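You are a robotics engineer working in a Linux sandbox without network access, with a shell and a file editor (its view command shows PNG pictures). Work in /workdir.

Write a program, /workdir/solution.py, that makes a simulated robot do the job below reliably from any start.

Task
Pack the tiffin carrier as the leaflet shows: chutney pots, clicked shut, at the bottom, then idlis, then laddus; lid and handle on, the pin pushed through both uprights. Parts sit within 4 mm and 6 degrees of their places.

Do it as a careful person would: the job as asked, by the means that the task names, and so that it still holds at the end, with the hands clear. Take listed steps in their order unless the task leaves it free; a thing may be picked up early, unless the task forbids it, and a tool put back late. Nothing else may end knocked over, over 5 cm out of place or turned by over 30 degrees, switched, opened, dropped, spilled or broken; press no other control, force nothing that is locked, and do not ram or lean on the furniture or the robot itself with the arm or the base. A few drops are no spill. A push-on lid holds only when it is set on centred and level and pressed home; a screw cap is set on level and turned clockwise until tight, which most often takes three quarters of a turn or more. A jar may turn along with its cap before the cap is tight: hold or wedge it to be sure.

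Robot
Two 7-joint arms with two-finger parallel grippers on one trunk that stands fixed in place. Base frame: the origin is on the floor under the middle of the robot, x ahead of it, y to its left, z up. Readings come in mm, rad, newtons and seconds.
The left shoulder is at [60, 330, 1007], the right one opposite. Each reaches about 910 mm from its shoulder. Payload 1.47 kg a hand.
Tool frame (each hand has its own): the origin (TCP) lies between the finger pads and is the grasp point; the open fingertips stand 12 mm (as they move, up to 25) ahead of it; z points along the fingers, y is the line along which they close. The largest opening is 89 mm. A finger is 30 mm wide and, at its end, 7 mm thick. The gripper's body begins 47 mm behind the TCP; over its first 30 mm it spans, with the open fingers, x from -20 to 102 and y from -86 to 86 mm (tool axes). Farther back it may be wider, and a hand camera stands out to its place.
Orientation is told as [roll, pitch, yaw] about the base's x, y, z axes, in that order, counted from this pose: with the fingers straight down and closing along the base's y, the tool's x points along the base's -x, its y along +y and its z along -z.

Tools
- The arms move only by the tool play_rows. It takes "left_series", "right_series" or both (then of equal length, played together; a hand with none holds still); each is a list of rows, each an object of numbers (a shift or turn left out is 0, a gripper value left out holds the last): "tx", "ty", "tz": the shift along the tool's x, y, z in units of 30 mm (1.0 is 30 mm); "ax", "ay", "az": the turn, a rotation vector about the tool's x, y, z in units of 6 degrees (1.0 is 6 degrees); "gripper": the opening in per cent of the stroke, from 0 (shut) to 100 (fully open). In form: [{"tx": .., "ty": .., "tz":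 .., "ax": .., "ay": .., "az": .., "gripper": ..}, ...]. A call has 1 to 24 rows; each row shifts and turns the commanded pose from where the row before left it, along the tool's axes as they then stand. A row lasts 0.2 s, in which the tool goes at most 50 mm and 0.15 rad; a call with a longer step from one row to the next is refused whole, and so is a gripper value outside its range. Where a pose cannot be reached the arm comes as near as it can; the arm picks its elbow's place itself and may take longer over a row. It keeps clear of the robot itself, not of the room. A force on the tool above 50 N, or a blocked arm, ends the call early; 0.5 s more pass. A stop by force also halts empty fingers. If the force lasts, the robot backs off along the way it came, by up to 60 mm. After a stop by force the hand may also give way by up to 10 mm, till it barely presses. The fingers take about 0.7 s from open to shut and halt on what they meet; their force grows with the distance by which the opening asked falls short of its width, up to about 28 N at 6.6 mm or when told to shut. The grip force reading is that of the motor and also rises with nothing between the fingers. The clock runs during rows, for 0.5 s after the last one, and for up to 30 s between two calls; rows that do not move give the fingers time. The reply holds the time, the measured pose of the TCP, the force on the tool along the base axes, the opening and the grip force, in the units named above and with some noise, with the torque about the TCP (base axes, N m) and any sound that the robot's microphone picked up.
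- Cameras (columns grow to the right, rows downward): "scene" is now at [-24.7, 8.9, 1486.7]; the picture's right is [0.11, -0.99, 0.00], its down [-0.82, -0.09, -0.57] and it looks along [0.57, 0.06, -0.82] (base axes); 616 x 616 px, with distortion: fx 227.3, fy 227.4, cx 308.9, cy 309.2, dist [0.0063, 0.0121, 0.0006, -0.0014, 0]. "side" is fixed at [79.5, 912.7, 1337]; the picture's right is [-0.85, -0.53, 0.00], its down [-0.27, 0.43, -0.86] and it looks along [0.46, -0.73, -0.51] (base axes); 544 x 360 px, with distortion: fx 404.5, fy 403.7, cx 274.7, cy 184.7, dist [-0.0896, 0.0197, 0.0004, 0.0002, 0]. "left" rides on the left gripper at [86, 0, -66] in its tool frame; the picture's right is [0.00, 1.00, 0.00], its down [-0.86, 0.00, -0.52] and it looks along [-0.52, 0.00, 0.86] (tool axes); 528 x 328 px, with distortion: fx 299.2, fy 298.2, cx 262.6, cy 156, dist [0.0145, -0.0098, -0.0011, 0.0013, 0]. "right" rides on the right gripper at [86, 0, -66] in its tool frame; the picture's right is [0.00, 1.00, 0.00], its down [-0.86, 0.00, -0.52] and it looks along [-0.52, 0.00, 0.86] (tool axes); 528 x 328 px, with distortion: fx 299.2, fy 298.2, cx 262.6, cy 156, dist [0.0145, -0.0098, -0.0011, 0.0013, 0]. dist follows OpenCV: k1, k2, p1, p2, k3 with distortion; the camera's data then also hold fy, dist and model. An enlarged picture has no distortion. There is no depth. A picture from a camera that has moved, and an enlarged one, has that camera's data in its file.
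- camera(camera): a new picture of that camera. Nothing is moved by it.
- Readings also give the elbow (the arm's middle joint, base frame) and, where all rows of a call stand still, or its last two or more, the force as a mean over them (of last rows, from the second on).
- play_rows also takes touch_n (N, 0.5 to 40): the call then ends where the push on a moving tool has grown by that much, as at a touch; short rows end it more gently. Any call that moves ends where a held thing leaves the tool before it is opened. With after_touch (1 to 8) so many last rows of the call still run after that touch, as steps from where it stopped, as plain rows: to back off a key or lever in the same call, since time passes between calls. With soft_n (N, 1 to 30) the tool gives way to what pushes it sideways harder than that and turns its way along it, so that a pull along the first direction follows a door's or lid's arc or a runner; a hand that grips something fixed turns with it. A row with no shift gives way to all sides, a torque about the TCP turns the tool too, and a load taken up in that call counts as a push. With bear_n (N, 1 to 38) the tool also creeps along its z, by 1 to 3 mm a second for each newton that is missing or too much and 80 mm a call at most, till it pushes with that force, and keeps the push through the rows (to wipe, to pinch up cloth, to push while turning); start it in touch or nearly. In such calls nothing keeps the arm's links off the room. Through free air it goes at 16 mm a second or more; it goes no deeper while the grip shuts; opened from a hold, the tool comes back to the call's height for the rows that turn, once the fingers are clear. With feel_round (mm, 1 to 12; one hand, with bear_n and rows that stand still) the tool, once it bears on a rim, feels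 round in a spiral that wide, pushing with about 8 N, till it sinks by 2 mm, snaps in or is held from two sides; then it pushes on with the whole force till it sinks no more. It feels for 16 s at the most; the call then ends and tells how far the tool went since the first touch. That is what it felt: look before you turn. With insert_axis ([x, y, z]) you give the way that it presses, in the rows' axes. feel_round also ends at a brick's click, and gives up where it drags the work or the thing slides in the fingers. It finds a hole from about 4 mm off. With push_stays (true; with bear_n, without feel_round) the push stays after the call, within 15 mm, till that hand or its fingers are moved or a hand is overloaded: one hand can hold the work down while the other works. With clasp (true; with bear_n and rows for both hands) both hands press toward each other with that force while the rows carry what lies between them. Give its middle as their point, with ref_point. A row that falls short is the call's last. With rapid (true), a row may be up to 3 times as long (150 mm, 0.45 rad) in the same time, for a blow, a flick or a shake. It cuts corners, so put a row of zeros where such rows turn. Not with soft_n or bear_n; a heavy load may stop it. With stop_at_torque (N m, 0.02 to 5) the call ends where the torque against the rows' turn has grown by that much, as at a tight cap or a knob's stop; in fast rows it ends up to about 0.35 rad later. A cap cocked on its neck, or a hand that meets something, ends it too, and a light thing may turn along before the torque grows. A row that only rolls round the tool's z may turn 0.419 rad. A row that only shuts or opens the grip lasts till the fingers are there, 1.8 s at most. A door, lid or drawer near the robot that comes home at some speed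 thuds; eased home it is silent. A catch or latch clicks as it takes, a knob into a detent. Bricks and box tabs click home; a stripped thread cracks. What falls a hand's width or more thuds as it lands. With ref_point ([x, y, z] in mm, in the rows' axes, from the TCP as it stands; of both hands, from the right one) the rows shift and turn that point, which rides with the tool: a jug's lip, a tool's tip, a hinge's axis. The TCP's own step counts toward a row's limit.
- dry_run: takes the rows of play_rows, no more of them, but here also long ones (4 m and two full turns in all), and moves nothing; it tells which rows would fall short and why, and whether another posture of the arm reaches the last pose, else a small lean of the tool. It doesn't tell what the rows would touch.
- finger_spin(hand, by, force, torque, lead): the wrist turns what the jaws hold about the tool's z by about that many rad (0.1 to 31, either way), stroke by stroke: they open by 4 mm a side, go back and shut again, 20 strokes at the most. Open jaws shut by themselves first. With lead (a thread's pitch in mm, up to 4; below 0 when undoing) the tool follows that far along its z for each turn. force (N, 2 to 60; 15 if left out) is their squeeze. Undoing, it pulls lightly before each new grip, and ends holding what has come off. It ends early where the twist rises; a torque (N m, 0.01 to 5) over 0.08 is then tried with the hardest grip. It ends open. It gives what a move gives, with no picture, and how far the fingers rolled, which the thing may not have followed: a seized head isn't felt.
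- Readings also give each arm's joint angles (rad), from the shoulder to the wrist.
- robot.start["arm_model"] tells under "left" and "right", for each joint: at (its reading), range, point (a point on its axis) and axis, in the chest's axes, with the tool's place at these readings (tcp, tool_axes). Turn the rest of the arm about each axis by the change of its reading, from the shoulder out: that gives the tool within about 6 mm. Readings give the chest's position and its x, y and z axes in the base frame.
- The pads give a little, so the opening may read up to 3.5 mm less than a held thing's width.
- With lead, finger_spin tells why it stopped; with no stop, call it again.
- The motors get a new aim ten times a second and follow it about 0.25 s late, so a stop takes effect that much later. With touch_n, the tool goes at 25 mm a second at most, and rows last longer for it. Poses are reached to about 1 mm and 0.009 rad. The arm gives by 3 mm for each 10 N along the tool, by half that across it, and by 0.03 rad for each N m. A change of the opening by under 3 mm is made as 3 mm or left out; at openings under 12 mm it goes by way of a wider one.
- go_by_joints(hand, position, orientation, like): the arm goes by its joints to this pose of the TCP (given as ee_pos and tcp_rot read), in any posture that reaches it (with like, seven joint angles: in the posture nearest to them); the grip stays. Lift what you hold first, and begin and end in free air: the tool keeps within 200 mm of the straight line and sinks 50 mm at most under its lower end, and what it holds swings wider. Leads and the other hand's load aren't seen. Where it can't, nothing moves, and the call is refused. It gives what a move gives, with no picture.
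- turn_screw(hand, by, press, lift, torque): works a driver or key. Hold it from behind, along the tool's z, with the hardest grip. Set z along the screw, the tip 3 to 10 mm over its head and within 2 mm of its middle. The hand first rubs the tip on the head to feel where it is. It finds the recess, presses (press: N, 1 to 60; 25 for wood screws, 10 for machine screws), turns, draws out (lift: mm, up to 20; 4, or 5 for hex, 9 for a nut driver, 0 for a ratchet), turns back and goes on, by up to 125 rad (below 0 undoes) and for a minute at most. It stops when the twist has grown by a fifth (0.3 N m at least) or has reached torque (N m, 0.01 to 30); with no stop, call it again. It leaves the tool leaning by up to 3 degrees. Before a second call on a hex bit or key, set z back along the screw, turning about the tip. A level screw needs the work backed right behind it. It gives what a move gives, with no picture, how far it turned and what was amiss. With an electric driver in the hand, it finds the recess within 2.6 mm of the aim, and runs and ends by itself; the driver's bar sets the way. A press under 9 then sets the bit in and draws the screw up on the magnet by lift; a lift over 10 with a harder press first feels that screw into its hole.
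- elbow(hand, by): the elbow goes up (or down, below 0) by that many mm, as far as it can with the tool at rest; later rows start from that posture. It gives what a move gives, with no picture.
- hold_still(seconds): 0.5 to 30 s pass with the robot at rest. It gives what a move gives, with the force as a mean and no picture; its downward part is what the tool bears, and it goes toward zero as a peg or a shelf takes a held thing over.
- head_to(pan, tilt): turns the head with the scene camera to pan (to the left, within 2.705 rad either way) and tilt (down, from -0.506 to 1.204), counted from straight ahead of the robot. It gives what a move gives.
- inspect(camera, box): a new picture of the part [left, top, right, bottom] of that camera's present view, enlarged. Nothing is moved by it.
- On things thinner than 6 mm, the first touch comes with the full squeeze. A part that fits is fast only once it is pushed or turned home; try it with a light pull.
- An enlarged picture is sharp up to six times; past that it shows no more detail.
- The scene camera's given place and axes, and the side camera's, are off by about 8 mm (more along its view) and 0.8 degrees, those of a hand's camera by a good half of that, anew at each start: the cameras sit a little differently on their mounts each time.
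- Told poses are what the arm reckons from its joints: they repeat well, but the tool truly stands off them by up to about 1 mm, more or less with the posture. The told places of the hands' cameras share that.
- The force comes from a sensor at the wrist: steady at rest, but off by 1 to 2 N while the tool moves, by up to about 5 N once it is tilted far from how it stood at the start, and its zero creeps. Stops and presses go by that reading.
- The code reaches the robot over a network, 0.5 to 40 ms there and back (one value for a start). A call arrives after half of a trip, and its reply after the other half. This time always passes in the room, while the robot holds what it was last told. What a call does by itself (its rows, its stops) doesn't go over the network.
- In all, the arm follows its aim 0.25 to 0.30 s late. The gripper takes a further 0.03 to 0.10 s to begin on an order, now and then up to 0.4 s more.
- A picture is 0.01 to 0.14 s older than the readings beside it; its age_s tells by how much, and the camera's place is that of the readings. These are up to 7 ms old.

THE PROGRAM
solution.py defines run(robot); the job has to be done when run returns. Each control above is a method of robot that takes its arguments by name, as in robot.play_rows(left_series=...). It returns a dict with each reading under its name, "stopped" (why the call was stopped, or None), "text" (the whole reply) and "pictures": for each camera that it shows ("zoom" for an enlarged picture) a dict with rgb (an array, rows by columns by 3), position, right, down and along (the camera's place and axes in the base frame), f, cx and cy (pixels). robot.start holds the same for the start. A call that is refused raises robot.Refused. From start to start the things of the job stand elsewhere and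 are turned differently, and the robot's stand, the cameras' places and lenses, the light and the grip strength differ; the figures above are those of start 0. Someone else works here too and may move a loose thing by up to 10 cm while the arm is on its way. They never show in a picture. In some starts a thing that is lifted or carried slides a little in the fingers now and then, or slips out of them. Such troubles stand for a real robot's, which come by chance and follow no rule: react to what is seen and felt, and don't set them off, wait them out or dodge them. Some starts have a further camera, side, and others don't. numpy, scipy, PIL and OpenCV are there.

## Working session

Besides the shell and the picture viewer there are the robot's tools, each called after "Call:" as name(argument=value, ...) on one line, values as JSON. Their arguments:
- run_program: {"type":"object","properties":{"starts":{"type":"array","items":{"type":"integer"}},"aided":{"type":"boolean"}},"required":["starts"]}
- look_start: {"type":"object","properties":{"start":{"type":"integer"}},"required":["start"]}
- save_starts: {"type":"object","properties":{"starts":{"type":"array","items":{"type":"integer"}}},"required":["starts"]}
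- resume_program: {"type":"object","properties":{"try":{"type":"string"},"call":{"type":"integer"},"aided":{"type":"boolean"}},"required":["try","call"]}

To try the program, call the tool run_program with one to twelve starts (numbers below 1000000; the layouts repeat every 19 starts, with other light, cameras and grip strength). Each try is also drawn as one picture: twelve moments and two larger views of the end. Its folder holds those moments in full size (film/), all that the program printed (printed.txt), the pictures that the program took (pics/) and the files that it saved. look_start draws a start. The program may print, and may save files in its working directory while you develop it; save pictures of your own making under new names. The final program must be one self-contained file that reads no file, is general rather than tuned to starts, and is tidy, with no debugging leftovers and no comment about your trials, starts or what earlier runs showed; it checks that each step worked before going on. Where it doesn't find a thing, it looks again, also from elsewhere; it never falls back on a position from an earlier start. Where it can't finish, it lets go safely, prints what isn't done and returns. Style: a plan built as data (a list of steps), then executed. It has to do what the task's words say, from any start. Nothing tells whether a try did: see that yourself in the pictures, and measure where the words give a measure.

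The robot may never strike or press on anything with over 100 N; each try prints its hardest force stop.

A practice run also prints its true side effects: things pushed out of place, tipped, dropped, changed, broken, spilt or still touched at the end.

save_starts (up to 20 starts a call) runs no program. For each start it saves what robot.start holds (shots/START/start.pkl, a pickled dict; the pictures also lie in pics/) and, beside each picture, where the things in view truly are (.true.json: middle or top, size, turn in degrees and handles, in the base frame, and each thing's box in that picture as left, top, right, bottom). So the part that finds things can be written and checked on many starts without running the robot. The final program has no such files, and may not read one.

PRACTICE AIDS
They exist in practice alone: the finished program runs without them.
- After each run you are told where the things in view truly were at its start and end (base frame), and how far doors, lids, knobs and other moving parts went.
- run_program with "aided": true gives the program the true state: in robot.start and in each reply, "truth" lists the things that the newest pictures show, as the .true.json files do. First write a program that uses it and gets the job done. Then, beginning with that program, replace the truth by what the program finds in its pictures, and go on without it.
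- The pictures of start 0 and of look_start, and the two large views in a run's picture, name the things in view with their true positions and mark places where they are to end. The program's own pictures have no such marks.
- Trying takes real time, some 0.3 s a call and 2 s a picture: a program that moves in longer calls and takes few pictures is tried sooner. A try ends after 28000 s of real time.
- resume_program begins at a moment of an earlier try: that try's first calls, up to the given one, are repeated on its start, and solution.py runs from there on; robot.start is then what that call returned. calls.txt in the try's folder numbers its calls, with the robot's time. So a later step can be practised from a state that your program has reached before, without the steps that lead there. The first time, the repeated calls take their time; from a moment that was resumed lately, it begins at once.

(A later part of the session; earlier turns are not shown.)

```bash
cd /workdir && ls && ls runs | tail -30 && grep -c leant runs/050*/log.txt && wc -l src/*
```

```text
dev
pics
runs
shots
solution.py
src
start0
042_start56
042_start57
042_start58
042_start59
042_start61
042_start62
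042_start63
042_start64
042_start66
042_start68
042_start70
043_start56
044_start56
045_start56
046_start56
047_start61
048_start56
049_start63
050_start57
050_start58
050_start63
050_start71
050_start72
050_start74
050_start75
050_start78
050_start79
050_start81
050_start83
050_start85
runs/050_start57/log.txt:0
runs/050_start58/log.txt:0
runs/050_start63/log.txt:0
runs/050_start71/log.txt:0
runs/050_start72/log.txt:0
runs/050_start74/log.txt:0
runs/050_start75/log.txt:0
runs/050_start78/log.txt:0
runs/050_start79/log.txt:0
runs/050_start81/log.txt:0
runs/050_start83/log.txt:0
runs/050_start85/log.txt:0
```

```bash
cd /workdir && cat src/a_base.py src/b_shapes.py
```

```text
"""Packs a tiffin carrier as its leaflet shows.

The head camera surveys the table, the hand cameras (calibrated on the table's speckle) measure
each part, and a list of steps is carried out, each checked by sight and by touch.
Units are mm, degrees and newtons, in the robot's base frame unless something else is said.
"""
import collections
import contextlib
import copy
import functools
import itertools
from dataclasses import dataclass, field

import cv2
import numpy as np
from scipy.optimize import least_squares
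from scipy.spatial.transform import Rotation


class Trouble(Exception):
    """A step did not go as it should."""


FAULTS = (Trouble, ValueError, IndexError, cv2.error)       # the others arise where a picture shows too little


# ---------------------------------------------------------------- geometry

UP = np.array([0.0, 0.0, 1.0])
FINGERS_DOWN = np.diag([-1.0, 1.0, -1.0])


def wrap(angle, period=360.0):
    return (angle + period / 2) % period - period / 2


def heading(angle):
    return np.array([np.cos(np.radians(angle)), np.sin(np.radians(angle)), 0.0])


def bearing(vector):
    return np.degrees(np.arctan2(vector[1], vector[0]))


def unit(vector):
    return vector / np.linalg.norm(vector, axis=-1, keepdims=True)


def apart(a, b):
    """Distance between two places as seen from above."""
    return float(np.hypot(a[0] - b[0], a[1] - b[1]))


def turned(yaw=0.0, pitch=0.0, roll=0.0):
    return Rotation.from_euler("xyz", [roll, pitch, yaw], degrees=True).as_matrix()


@dataclass
class Pose:
    """A place p and axes R (columns). `a * b` chains poses, `a(points)` carries points over."""
    p: np.ndarray
    R: np.ndarray = field(default_factory=lambda: np.eye(3))

    def __post_init__(self):
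        self.p = np.array(self.p, float)

    def __mul__(self, other):
        return Pose(self.p + self.R @ other.p, self.R @ other.R)

    def __call__(self, points):
        return self.p + np.asarray(points, float) @ self.R.T

    def inverse(self):
        back = np.linalg.inv(self.R)
        return Pose(-back @ self.p, back)

    def shifted(self, by):
        return Pose(self.p + by, self.R)

    def raised(self, by):
        return self.shifted(by * UP)

    def toward(self, other, share):
        turn = Rotation.from_matrix(self.R.T @ other.R).as_rotvec()
        return Pose(self.p + share * (other.p - self.p), self.R @ Rotation.from_rotvec(share * turn).as_matrix())

    def angle_to(self, other):
        return np.degrees(Rotation.from_matrix(self.R.T @ other.R).magnitude())

    @property
    def yaw(self):
        return bearing(self.R[:, 0])

    @property
    def tilt(self):
        return np.degrees(np.arccos(min(1.0, abs(self.R[2, 2]))))


def standing(place, yaw=0.0):
    """Pose of a thing that stands upright."""
    return Pose(place, turned(yaw))


def tool_pose(place, yaw, lean=0.0, roll=0.0):
    """Fingers down and turned by yaw; a positive lean lifts the hand camera."""
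    return Pose(place, turned(yaw, lean, roll) @ FINGERS_DOWN)


def tool_angles(pose):
    """Yaw, lean and roll of a tool pose."""
    return Rotation.from_matrix(pose.R @ FINGERS_DOWN).as_euler("xyz", degrees=True)[::-1]


# ---------------------------------------------------------------- the hand and the arm

STROKE = 88.9
GAZE = np.array([-0.517, 0.0, 0.856]) / np.hypot(0.517, 0.856)
LENS = Pose([86.25, 0.0, -65.5], np.column_stack([[0, 1, 0], np.cross(GAZE, [0, 1, 0]), GAZE]))   # in the tool frame
UPPER_ARM, FOREARM, FOREARM_CRANK = 297.7, 351.2, 12.75
WRIST_BACK, WRIST_SIDE, WRIST_BULGE = 247.0, 76.0, 115.0
ELBOW_OUT, ELBOW_IN = 75.0, 180.0              # how far it may stand outward of the shoulder, and how near the trunk's axis
ELBOW_BULGES = ((0.0, 125.0), (100.0, 62.0))   # balls along the elbow's axis that have to clear the wall: offset, radius
LIFT = 55.0                                    # every grasp is entered and left by this much of straight way


def tip_ahead(opening):
    """How far the fingertips stand ahead of the TCP; the fingers swing on 55 mm links."""
    return np.sqrt(55.0 ** 2 - (opening / 2 - 9.0) ** 2) - 30.0


def viewpoint(target, distance, yaw, lean):
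    """The tool pose whose camera looks at target from that distance."""
    pose = tool_pose(target, yaw, lean)
    return pose.shifted(-pose.R @ LENS([0, 0, distance]))


def per_cent(opening):
    return float(np.clip(100.0 * opening / STROKE, 0, 100))


def gently(rows):
    """The shares of a way at which its rows end, with shorter rows at the start and at the end."""
    count = max(1, int(np.ceil(rows)))
    steps = np.ones(count) if count < 2 else np.array([0.4, 0.8] + [1.0] * (count - 2) + [0.8, 0.4])
    return np.cumsum(steps) / steps.sum()


class Arm:
    """One arm: what it can reach, and its moves."""

    def __init__(self, robot, readings, side):
        self.robot, self.readings, self.side = robot, readings, side
        model = robot.start["arm_model"][side]
        chest = Pose(readings["chest position"], np.array(readings["chest axes"]).T)
        self.joints = list(zip(model["at"], chest(model["point"]), unit(np.array(model["axis"]) @ chest.R.T)))
        self.tool, self.limits = chest * Pose(model["tcp"], np.array(model["tool_axes"]).T), np.array(model["range"])
        self.shoulder = chest(model["point"][1])
        self.sense = np.sign(model["axis"][6][2])
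        self.aim = self.pose
        self.ledge = np.array([-np.inf, 0.0])  # y and z of the top edge of the wall on the right, once it has been seen

    def reading(self, name):
        return np.array(self.readings[f"{self.side}_{name}"], float)

    @property
    def pose(self):
        roll, pitch, yaw = np.degrees(self.reading("tcp_rot"))
        return tool_pose(self.reading("ee_pos"), yaw, pitch, roll)

    @property
    def width(self):
        return float(self.reading("width"))

    @property
    def squeeze(self):
        return float(self.reading("gripper_force"))

    def twist(self, pose):
        """The tool's yaw counted from the middle of the last joint's range."""
        return wrap(tool_angles(pose)[0] - bearing(pose.p - self.shoulder) - 180.0)

    def slack(self, pose):
        """How easily the arm reaches a pose with its elbow up: below 0 it does not."""
        z = pose.R[:, 2]
        hub = pose.p - WRIST_BACK * z - self.shoulder
        out = unit(hub * [1, 1, 0])
        ahead = unit(out - (out @ z) * z)
        wrist = hub - WRIST_SIDE * ahead
        span = np.linalg.norm(wrist)
        stretch = UPPER_ARM + FOREARM - span - 8.0
        fold = span - 175.0
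        if min(stretch, fold) < 0:
            return min(stretch, fold)
        corner = np.arccos((span ** 2 + FOREARM ** 2 - UPPER_ARM ** 2) / (2 * span * FOREARM))
        slope = np.arcsin(wrist[2] / span) - corner - np.radians(FOREARM_CRANK)
        forearm = np.cos(slope) * out + np.sin(slope) * UP
        bend = np.degrees(np.arctan2(forearm @ ahead, forearm @ z))
        skew = np.degrees(np.arctan2(forearm @ np.cross(z, ahead), abs(forearm @ ahead) + 0.2))
        last = np.degrees(np.arctan2(pose.R[:, 0] @ np.cross(z, ahead), pose.R[:, 0] @ ahead))
        return min(stretch, fold, 2 * (bend - 8.0), 2 * (45.0 - abs(skew)),
                   2 * (158.0 - abs(last) - 0.5 * abs(skew)))

    def within_reach(self, pose):
        """The pose, drawn toward the shoulder as far as the arm's length demands."""
        inward = unit((self.shoulder - pose.p) * [1, 1, 0])
        drawn = (pose.shifted(by * inward) for by in range(0, 120, 3))
        return next((nearer for nearer in drawn if self.slack(nearer) > 2.0), pose)

    def swung(self, pose, axis, angle):
        """The pose, turned about an axis through the shoulder."""
        turn = Rotation.from_rotvec(angle * axis, degrees=True).as_matrix()
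        return Pose(self.shoulder, turn) * pose.shifted(-self.shoulder)

    def between(self, start, goal, speed, twist):
        """Rows along the straight way, gentle at both ends, that turn the last joint by that twist."""
        first, last = tool_angles(start), tool_angles(goal)
        swing = wrap(bearing(goal.p - self.shoulder) - bearing(start.p - self.shoulder))
        change = np.array([twist + swing, last[1] - first[1], last[2] - first[2]])
        rows = max(np.linalg.norm(goal.p - start.p) / (0.2 * speed), np.linalg.norm(change) / min(7.5, speed / 18.0))
        return [tool_pose(start.p + s * (goal.p - start.p), *(first + s * change)) for s in gently(rows)]

    def route(self, *goals, speed=200.0):
        """Rows that lead from goal to goal in straight lines."""
        joint = self.sense * np.degrees(self.reading("joint angles")[6])
        rows, twist = [self.aim], joint + wrap(self.twist(self.aim) - joint)
        for goal in goals:
            change = self.twist(goal) - twist
            change = wrap(change) if abs(wrap(change)) < 15.0 else change
            rows += self.between(rows[-1], goal, speed, change)
            twist += change
        return rows[1:]

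    def reachable_route(self, *goals):
        """Rows that lead from goal to goal, drawn toward the shoulder where the arm is too short for the straight way."""
        stops = [goal for before, goal in zip([self.aim, *goals], goals)
                 if np.linalg.norm(goal.p - before.p) > 1.0 or goal.angle_to(before) > 1.0]
        return [self.within_reach(row) for row in self.route(*stops)[:-1]] + [goals[-1]] * bool(stops)

    def call(self, control, **arguments):
        try:
            reply = getattr(self.robot, control)(**arguments)
        except self.robot.Refused as refusal:
            raise Trouble(f"{control} was refused: {refusal}") from refusal
        self.readings.update(reply)
        return reply

    def play(self, rows, **options):
        return self.call("play_rows", **{f"{self.side}_series": rows}, **options)

    def follow(self, poses, opening=None, **options):
        """Goes through the poses, one a row. Returns why it stopped early, or None."""
        while poses:
            batch, rows = poses[:24], []
            for before, after in zip([self.aim] + batch, batch):
                step = before.inverse() * after
                turn = Rotation.from_matrix(step.R).as_rotvec(degrees=True)
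                values = map(float, [*(step.p / 30.0), *(turn / 6.0)])
                rows.append(dict(zip(("tx", "ty", "tz", "ax", "ay", "az"), values)))
            if opening is not None:
                rows[0]["gripper"], opening = per_cent(opening), None
            stopped = self.play(rows, **options)["stopped"]
            goal, now = batch[-1], self.pose
            off, askew = np.linalg.norm(now.p - goal.p), now.angle_to(goal)
            self.aim = now if stopped or off > 2.0 or askew > 1.0 else goal.toward(now, 0.3)
            if stopped and "left the tool" in stopped and self.squeeze > 0.7 and self.width > 2.0:
                poses = poses[1 + int(np.argmin([np.linalg.norm(p.p - now.p) + 5 * p.angle_to(now) for p in batch])):]
            elif stopped or off > 8.0 or askew > 3.0:
                return stopped or "the arm fell short"
            else:
                poses = poses[24:]
        return None

    def drive(self, poses, opening=None):
        """A move that is expected to meet nothing."""
        stopped = self.follow(poses, opening)
        if stopped:
            raise Trouble(f"the {self.side} hand was stopped on its way: {stopped}")

    def go(self, *goals, speed=200.0, opening=None):
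        self.drive(self.route(*goals, speed=speed), opening)

    def roam(self, *goals, opening=None):
        """Goes from goal to goal through free air, minding its reach and its elbow."""
        self.tuck(*goals, goals[-1].raised(-LIFT))
        self.drive(self.reachable_route(*goals) or [goals[-1]] * (opening is not None), opening)

    def settle(self, goal):
        """Goes to a pose nearby, as exactly as the arm can."""
        for _ in range(2):
            if np.linalg.norm(self.aim.p - goal.p) > 0.6 or self.aim.angle_to(goal) > 0.3:
                self.go(goal, speed=60.0)

    def feel(self, goal, force=4.0, beyond=0.0, via=()):
        """Goes to a pose, and that far beyond it, till it touches. Returns how far short of it it stayed."""
        stretch = goal.p - [self.aim, *via][-1].p
        way = unit(stretch)
        near = goal.shifted(-way * min(5.0, 0.8 * np.linalg.norm(stretch)))
        last = [near.shifted(s * (goal.p + beyond * way - near.p)) for s in np.linspace(0, 1, 4 + int(beyond / 1.5))[1:]]
        stopped = self.follow(self.route(*via, near, speed=60.0) + last, touch_n=force)
        if stopped and "as much as was asked" not in stopped:
            raise Trouble(f"the {self.side} hand was stopped: {stopped}")
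        return float((goal.p - self.pose.p) @ way)

    def strain(self, by, rows=2):
        """Shifts the commanded pose of a tool that bears on something. Returns the reply's text."""
        step = self.aim.R.T @ by / (30.0 * rows)
        return self.play([dict(zip(("tx", "ty", "tz"), map(float, step)))] * rows + [{}] * 2)["text"]

    def press(self, limit):
        """Bears straight down till something snaps, with about that force at most. Returns whether it snapped."""
        start, free = self.pose.p[2], self.reading("force")
        downward = 0.5 * unit((self.shoulder - self.pose.p) * [1, 1, 0]) - UP      # a pushing arm spreads outward
        strained, force, snapped = np.zeros(3), np.zeros(3), False
        while not snapped and force[2] < limit and start - self.pose.p[2] < 4.5 and strained[2] > -35.0:
            step = (5.0 if force[2] < 9.0 else 2.0) * downward + 0.5 * force * [1, 1, 0]
            snapped = "snap" in self.strain(step)
            strained, force = strained + step, self.reading("force") - free
        snapped |= "snap" in self.strain(-strained - max(start - self.pose.p[2] - 1.0, 0.0) * UP, 5)
        self.aim = self.pose
        return snapped

    def swing_up(self, height):
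        """Lifts the whole arm about its shoulder, and a little outward, till the tool is that high."""
        rows = [self.aim]
        while rows[-1].p[2] < height:
            across = unit(np.cross(rows[-1].p - self.shoulder, UP))
            outward = np.sign(self.shoulder[1]) * (len(rows) < 5) * UP
            rows.append(self.swung(rows[-1], across + outward, 1.5))
        self.drive(rows[1:])

    def chain(self, angles):
        """At these joint angles: the elbow's place, the tool's pose, and how each joint moves the tool (m, rad)."""
        link, lines = Pose([0, 0, 0]), []
        for angle, (at, point, axis) in zip(angles, self.joints):
            lines.append((link(point), link.R @ axis))
            turn = Rotation.from_rotvec(axis * (angle - at)).as_matrix()
            link = link * Pose(point - turn @ point, turn)
        (points, axes), tool = np.moveaxis(lines, 1, 0), link * self.tool
        return points[3], tool, np.vstack([np.cross(axes, tool.p - points).T / 1000.0, axes.T])

    def solved(self, angles, pose):
< truncated lines 342-350 >
...  """The least room (mm) left to the elbow and the joints while the tool goes through the rows."""
        room = np.inf
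        for row in rows:
            angles = self.solved(angles, row)
            elbow, _, rates = self.chain(angles)
            outward, to_wall = np.sign(self.shoulder[1]) * (elbow[1] - self.shoulder[1]), -np.sign(rates[4, 3]) * rates[3:, 3]
            room = min(room, ELBOW_OUT - outward, apart(elbow, [0, 0]) - ELBOW_IN, 100.0 * (1.3 - abs(angles[2])),
                       300.0 * np.min([angles - self.limits[:, 0], self.limits[:, 1] - angles]) - 10.0,
                       *(np.linalg.norm(np.maximum((elbow + offset * to_wall)[1:] - self.ledge, 0)) - radius
                         for offset, radius in ELBOW_BULGES))
        return room

    def swivels(self):
        """Joint angles that leave the tool where it is, with the elbow swung further and further either way."""
        start = self.reading("joint angles")
        _, tool, rates = self.chain(start)
        for sense in (-1, 1):
            angles, idle = start, sense * np.linalg.svd(rates)[2][-1]
            for _ in range(14):
                angles = self.solved(angles + 0.12 * idle, tool)
                onward = np.linalg.svd(self.chain(angles)[2])[2][-1]
                idle = np.sign(onward @ idle) * onward
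                yield angles

    def tuck(self, *goals):
        """Swings the elbow beforehand where it would run out of room on the way to these goals."""
        rows = [self.aim, *self.reachable_route(*goals)]
        room = self.elbow_room(self.reading("joint angles"), rows)
        if room > 0 or max(self.elbow_room(angles, rows) for angles in self.swivels()) < room + 10.0:
            return
        self.go(self.within_reach(self.aim.raised(25.0)))
        rows = [self.aim, *self.reachable_route(*goals)]
        best = max(self.swivels(), key=lambda angles: self.elbow_room(angles, rows))
        with contextlib.suppress(Trouble):
            self.call("go_by_joints", hand=self.side, position=self.reading("ee_pos").tolist(),
                      orientation=self.reading("tcp_rot").tolist(), like=best.tolist())
        self.aim = self.pose

    def grip(self, opening, wait=0):
        self.play([{"gripper": per_cent(opening)}] + [{}] * wait)

    def rest(self):
        """Lets the arm come to rest. Returns the mean force on the tool."""
        self.call("hold_still", seconds=0.5)
        return self.reading("force")


# ---------------------------------------------------------------- the parts

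TIN_OUTER, TIN_INNER, TIN_HEIGHT, TIN_FLOOR, TIN_PITCH = 58.5, 55.7, 48.0, 4.0, 44.0
FRAME_DISC, FRAME_FLOOR, FRAME_HEIGHT = 60.0, 4.0, 180.0
UPRIGHT, UPRIGHT_THICKNESS, HOLE_HEIGHT = 62.0, 3.0, 162.5
POT_RADIUS, POT_HEIGHT, CAP_RADIUS, CAP_HEIGHT = 22.0, 30.0, 24.85, 9.0
LID_RADIUS, KNOB_RADIUS, LID_HEIGHT = 58.7, 24.0, 19.0
BAR_HEIGHT, BAR_RADIUS = 50.0, 9.2
PIN_KNOB, PIN_TIP = 12.0, 162.0                # along the pin from the middle of its knob
LADDU_RADIUS, LADDU_HEIGHT = 19.0, 35.0
TRAY, TRAY_FLOOR, WALL_HEIGHT = np.array([121.0, 76.0, 12.0]), 4.0, 420.0
LEAFLET = np.array([150.0, 211.0, 260.0])      # how far it leans back, half its width, its height


def stroke(*corners, weight=1.0, spacing=1.5):
    """Outline samples along straight lines; each row is a point, a direction and a weight."""
    corners = np.array(corners, float)
    lines = np.diff(corners, axis=0)
    lengths = np.linalg.norm(lines, axis=1)
    counts = np.maximum(np.round(lengths / spacing), 1).astype(int)
    line = np.repeat(np.arange(len(lines)), counts)
    share = (np.arange(len(line)) - (np.cumsum(counts) - counts)[line] + 0.5) / counts[line]
    return np.column_stack([corners[line] + share[:, None] * lines[line], unit(lines)[line], weight * (lengths / counts)[line]])


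def circle(radius, z, spacing=2.0):
    angles = np.linspace(0, 2 * np.pi, max(12, int(2 * np.pi * radius / spacing)), endpoint=False)
    return np.column_stack([radius * np.cos(angles), radius * np.sin(angles), np.full_like(angles, z)])


def ring(radius, z, weight=1.0):
    points = circle(radius, z)
    return np.column_stack([points, np.cross(UP, points) / radius, np.full(len(points), 2.0 * weight)])


def facing(samples, eye, sign=1):
    """The samples on that side of a round thing which faces the eye (or, with sign -1, faces away)."""
    flat = samples[:, :2]
    return samples[sign * np.sum(flat * (eye[:2] - flat), 1) > 0]


def beside_drum(samples, eye, radius, top):
    """The samples that an upright drum about the origin does not hide."""
    points = samples[:, :3]
    way = (eye - points)[:, :2] * np.clip((top - points[:, 2:]) / np.maximum(eye[2] - points[:, 2:], 1e-3), 0, 1)
    along = np.clip(-np.sum(points[:, :2] * way, 1) / (np.sum(way ** 2, 1) + 1e-9), 0, 1)
    return samples[(np.linalg.norm(points[:, :2] + along[:, None] * way, axis=1) > radius) | (points[:, 2] > top)]


def through_mouth(samples, eye, radius, top):
    """The samples that are seen through the round mouth of a vessel."""
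    points = samples[:, :3]
    crossing = points + (eye - points) * (top - points[:, 2:]) / (eye[2] - points[:, 2:])
    return samples[np.linalg.norm(crossing[:, :2], axis=1) < radius]


def contour(cloud, eye, weight=1.0):
    """The silhouette of a convex solid."""
    ahead = unit(cloud.mean(0) - eye)
    right = unit(np.cross(ahead, np.eye(3)[np.abs(ahead).argmin()]))
    rays = cloud - eye
    flat = 1e3 * np.column_stack([rays @ right, rays @ np.cross(ahead, right)]) / (rays @ ahead)[:, None]
    order = cv2.convexHull(flat.astype(np.float32), returnPoints=False).ravel()
    return stroke(*cloud[np.append(order, order[0])], weight=weight)


def slab(corners, thickness, eye, weight=1.0):
    """The visible edges of a convex plate; thickness is the vector from one face to the other."""
    front, thickness = np.array(corners, float), np.array(thickness, float)
    edges = np.roll(front, -1, 0) - front
    outward = np.cross(edges, thickness)
    outward *= np.sign(np.sum(outward * (front - front.mean(0)), 1))[:, None]
    side_seen = np.sum(outward * (eye - front), 1) > 0
    rows = []
    for face, normal in ((front, -thickness), (front + thickness, thickness)):
        face_seen = normal @ (eye - face[0]) > 0
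        rows += [stroke(a, a + edge, weight=weight) for a, edge, seen in zip(face, edges, side_seen) if seen or face_seen]
    return np.vstack(rows + [stroke(a, a + thickness, weight=weight)
                             for a, seen in zip(front, side_seen | np.roll(side_seen, 1)) if seen])


def drum(radius, bottom, top, spacing=4.0):
    """Points on the wall of an upright drum."""
    return np.vstack([circle(radius, z, spacing) for z in np.linspace(bottom, top, int((top - bottom) / spacing) + 2)])


def roller(radius, first, last, z=0.0):
    """Points on the wall of a drum that lies along x."""
    return drum(radius, first, last, 2.5)[:, ::-1] + z * UP


def block(low, high, spacing=4.0):
    """Points that fill a box."""
    axes = [np.linspace(a, b, int(abs(b - a) / spacing) + 2) for a, b in zip(low, high)]
    return np.stack(np.meshgrid(*axes), -1).reshape(-1, 3)


def bun(radius, height, fullness):
    """Points on a round piece of food."""
    levels = [circle(1.0, np.sin(a), 0.17) * [np.cos(a) ** fullness, np.cos(a) ** fullness, 1]
              for a in np.linspace(-1.5, 1.5, 19)]
    return np.vstack(levels) * [radius, radius, height / 2] + height / 2 * UP


def lathe(*profile):
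    """Points on a round thing whose profile runs through these radii and heights."""
    corners = np.array(profile, float)
    between = np.vstack([corners, (corners[1:] + corners[:-1]) / 2])
    return np.vstack([circle(radius, z, 3.0) for radius, z in between])


def rounded_rectangle(half_x, half_y, radius, z):
    angles = np.radians(np.arange(7.5, 360, 15))
    arcs = np.column_stack([np.cos(angles), np.sin(angles)])
    flat = np.sign(arcs) * [half_x - radius, half_y - radius] + radius * arcs
    return np.column_stack([flat, np.full(len(flat), z)])


def rim_outline(eye):
    return np.vstack([ring(TIN_OUTER - 0.3, TIN_HEIGHT), facing(ring(TIN_INNER - 0.2, TIN_HEIGHT, 0.7), eye),
                      facing(ring(TIN_INNER - 0.2, TIN_HEIGHT - 0.9, 0.7), eye, -1)])


def lug_outline(eye):
    plates = [slab([[sx * 58.5, y, 24], [sx * 67, y, 24], [sx * 67, y, 40], [sx * 58.5, y, 40]], [0, 1.6, 0], eye)
              for sx in (-1, 1) for y in (-11.0, 9.4)]
    samples = beside_drum(np.vstack(plates), eye, TIN_OUTER, TIN_HEIGHT)
    return samples[(samples[:, 2] > 39.9) | (np.abs(samples[:, 0]) > 66.9)]


def tin_outline(eye):
    floor = through_mouth(np.vstack([ring(53.0, 3.6, 0.5), ring(TIN_INNER, 6.0, 0.5)]), eye, TIN_INNER, TIN_HEIGHT)
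    return np.vstack([rim_outline(eye), floor, facing(ring(57.0, 6.2, 0.7), eye), lug_outline(eye)])


def upright_outline(eye, above=FRAME_FLOOR, crest=2.0):
    """The frame's two uprights, from that height up; crest is the weight of their flat tops."""
    profile = [(-8, above), (8, above), (8, 173), (3, FRAME_HEIGHT), (-3, FRAME_HEIGHT), (-8, 173)]
    samples = np.vstack([slab([[x - UPRIGHT_THICKNESS / 2, y, z] for y, z in profile], [UPRIGHT_THICKNESS, 0, 0], eye)
                         for x in (-UPRIGHT, UPRIGHT)])
    samples[:, 6] *= np.select([samples[:, 2] > FRAME_HEIGHT - 0.1, samples[:, 2] > 172.0], [crest, 2.0], 0.35)
    return samples[samples[:, 2] > above + 0.1]


def disc_outline(_eye):
    return ring(FRAME_DISC, FRAME_FLOOR)


def frame_outline(eye):
    return np.vstack([disc_outline(eye), upright_outline(eye)])


def pot_outline(eye):
    wall = contour(SOLIDS["pot"][0], eye)
    wall[wall[:, 2] < POT_HEIGHT - 0.1, 6] *= 0.5
    chutney = through_mouth(ring(20.3, 24.7, 0.7), eye, POT_RADIUS - 1.0, POT_HEIGHT)
    return np.vstack([wall, facing(ring(POT_RADIUS - 1.0, POT_HEIGHT), eye), chutney])


def cap_outline(eye):
    return np.vstack([contour(SOLIDS["cap"][0], eye), facing(ring(CAP_RADIUS, CAP_HEIGHT - 1.0, 0.3), eye),
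                      ring(20.0, CAP_HEIGHT, 0.4)])


def lid_outline(eye):
    edge = beside_drum(ring(LID_RADIUS, 6.0), eye, KNOB_RADIUS, LID_HEIGHT)
    return np.vstack([edge, ring(KNOB_RADIUS - 1.1, LID_HEIGHT), facing(ring(KNOB_RADIUS, 10.0, 0.5), eye)])


def plate_outline(_eye):
    """The top of the handle's plate with its two slots."""
    def oblong(x0, x1, y, weight):
        return stroke(*[[x, side * y, 3.0] for x, side in ((x0, -1), (x1, -1), (x1, 1), (x0, 1), (x0, -1))], weight=weight)

    return np.vstack([oblong(-69, 69, 15, 1.0), oblong(59.4, 64.6, 9, 1.5), oblong(-64.6, -59.4, 9, 1.5)])


def handle_outline(eye):
    return np.vstack([plate_outline(eye), contour(SOLIDS["handle"][1], eye)])


def shaft_outline(eye):
    samples = contour(SOLIDS["pin"][1], eye)
    return samples[samples[:, 0] > PIN_KNOB + 4]


def pin_outline(eye):
    return np.vstack([contour(SOLIDS["pin"][0], eye, 2.0), shaft_outline(eye)])


def tray_outline(_eye):
    corners = rounded_rectangle(*TRAY[:2], 18.0, TRAY[2])
    return stroke(*corners, corners[0], spacing=3.0)


def leaflet_outline(_eye):
    back, side, top = LEAFLET
    return stroke([back / 3, -side, top / 3], [0, -side, 0], [0, side, 0], [back / 3, side, top / 3], spacing=4.0)


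def silhouette(kind):
    return lambda eye: contour(SOLIDS[kind][0], eye)


SOLIDS = {
    "frame": [drum(FRAME_DISC, 0, FRAME_FLOOR)]
    + [block([x - 1.5, -8, 0], [x + 1.5, 8, FRAME_HEIGHT]) for x in (-UPRIGHT, UPRIGHT)],
    "tin": [np.vstack([drum(TIN_OUTER, 0, TIN_HEIGHT), *(circle(TIN_INNER, z, 1.3) for z in np.arange(8, TIN_HEIGHT + 1, 4))])]
    + [block([x, -11, 24], [x + 8, 11, 40]) for x in (-67, 59)],
    "pot": [np.vstack([drum(POT_RADIUS, 24, POT_HEIGHT, 2.0), drum(POT_RADIUS, 3.5, 20), circle(18.5, 0)])],
    "cap": [drum(CAP_RADIUS, 0, CAP_HEIGHT - 1.0, 2.0)],
    "idli": [lathe((16.6, 0), (23.4, 6.5), (23.6, 14), (21.5, 17.7), (11.2, 22.9))],
    "laddu": [bun(LADDU_RADIUS, LADDU_HEIGHT, 0.76)],
    "lid": [np.vstack([drum(LID_RADIUS, 0, 6), circle(42, 9, 5)]), drum(KNOB_RADIUS, 10, LID_HEIGHT)],
    "handle": [block([-69, -15, 0], [69, 15, 3]), roller(BAR_RADIUS, -30, 30, BAR_HEIGHT)]
    + [block([x - 2, -12, 3], [x + 2, 12, BAR_HEIGHT]) for x in (-44, 44)],
    "pin": [roller(7.6, -PIN_KNOB, PIN_KNOB),
            np.vstack([roller(2.3, PIN_KNOB, PIN_TIP - 4), roller(0.6, PIN_TIP - 0.1, PIN_TIP)])],
    "tray": [tray_outline(None)[:, :3]],
    "wall": [block([-400, 0, 0], [400, 0, WALL_HEIGHT], 12.0)],
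    "leaflet": [block([0, -1, 0], [1, 1, 0], 0.04) @ [LEAFLET * [1, 0, 1], LEAFLET * [0, 1, 0], [0, 0, 0]]],
}
OUTLINES = {
    "frame": frame_outline, "tin": tin_outline, "pot": pot_outline, "cap": cap_outline,
    "idli": silhouette("idli"), "laddu": silhouette("laddu"), "lid": lid_outline, "handle": handle_outline,
    "pin": pin_outline, "tray": tray_outline, "leaflet": leaflet_outline,
}
TWO_PARTS = {"tin": (rim_outline, lug_outline), "frame": (disc_outline, upright_outline)}
FOOD = ("idli", "laddu")
SMALL = ("pot", "cap", *FOOD)
ROUND = (*SMALL, "lid")


def finger_boxes(opening):
    """The moving parts of the gripper in the tool frame, each as its lowest and highest corner."""
    half, tip = opening / 2, tip_ahead(opening)
    parts = [(15.5, half, half + 6.7, tip - 40, tip), (8, half, half + 14, tip - 40, tip - 7),
             (14, half - 4, half + 17, tip - 56, tip - 38), (10, half, half + 28, tip - 66, tip - 52),
             (6, half, half + 46, tip - 84, tip - 62)]
    return np.array([[[-x, min(side * y0, side * y1), z0], [x, max(side * y0, side * y1), z1]]
                     for x, y0, y1, z0, z1 in parts for side in (-1, 1)])


BODY_BOXES = np.array([                        # the rest of the hand: body, flange, camera, its stalk, cable box
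    [[-24, -52, -70], [29.5, 52, -49]], [[-27, -50, -90], [31, 50, -70]], [[-32, -48, -115], [33.5, 48, -90]],
    [[-38, -46, -290], [38, 46, -115]], [[72, -15, -104], [110, 15, -65]], [[33, -12, -130], [85, 12, -88]],
    [[-59, -16, -120], [-33, 16, -83]]])


def finger_outline(opening):
    """The silhouette of the two fingertips, as their own camera sees it."""
    half, tip = opening / 2, tip_ahead(opening)

    def plate(half_x, radius, end, y0, y1):
        flat = rounded_rectangle(half_x, 30.0, radius, 0.0)
        return np.vstack([np.column_stack([flat[:, 0], np.full(len(flat), y), flat[:, 1] + end - 30]) for y in (y0, y1)])

    def outline(eye):
        rows = []
        for side in (-1, 1):
            rubber = contour(plate(15.0, 3.0, tip - 1, side * half, side * (half + 1.5)), eye)
            metal = contour(plate(16.0, 4.0, tip, side * (half + 1.5), side * (half + 6.5)), eye)
            rows.append(rubber[(np.abs(rubber[:, 1]) < half + 0.1) & (rubber[:, 2] > tip - 25)])
            rows.append(metal[(np.abs(metal[:, 1]) > half + 1.6) & (metal[:, 2] > tip - 14)])
        return np.vstack(rows)

    return outline
```

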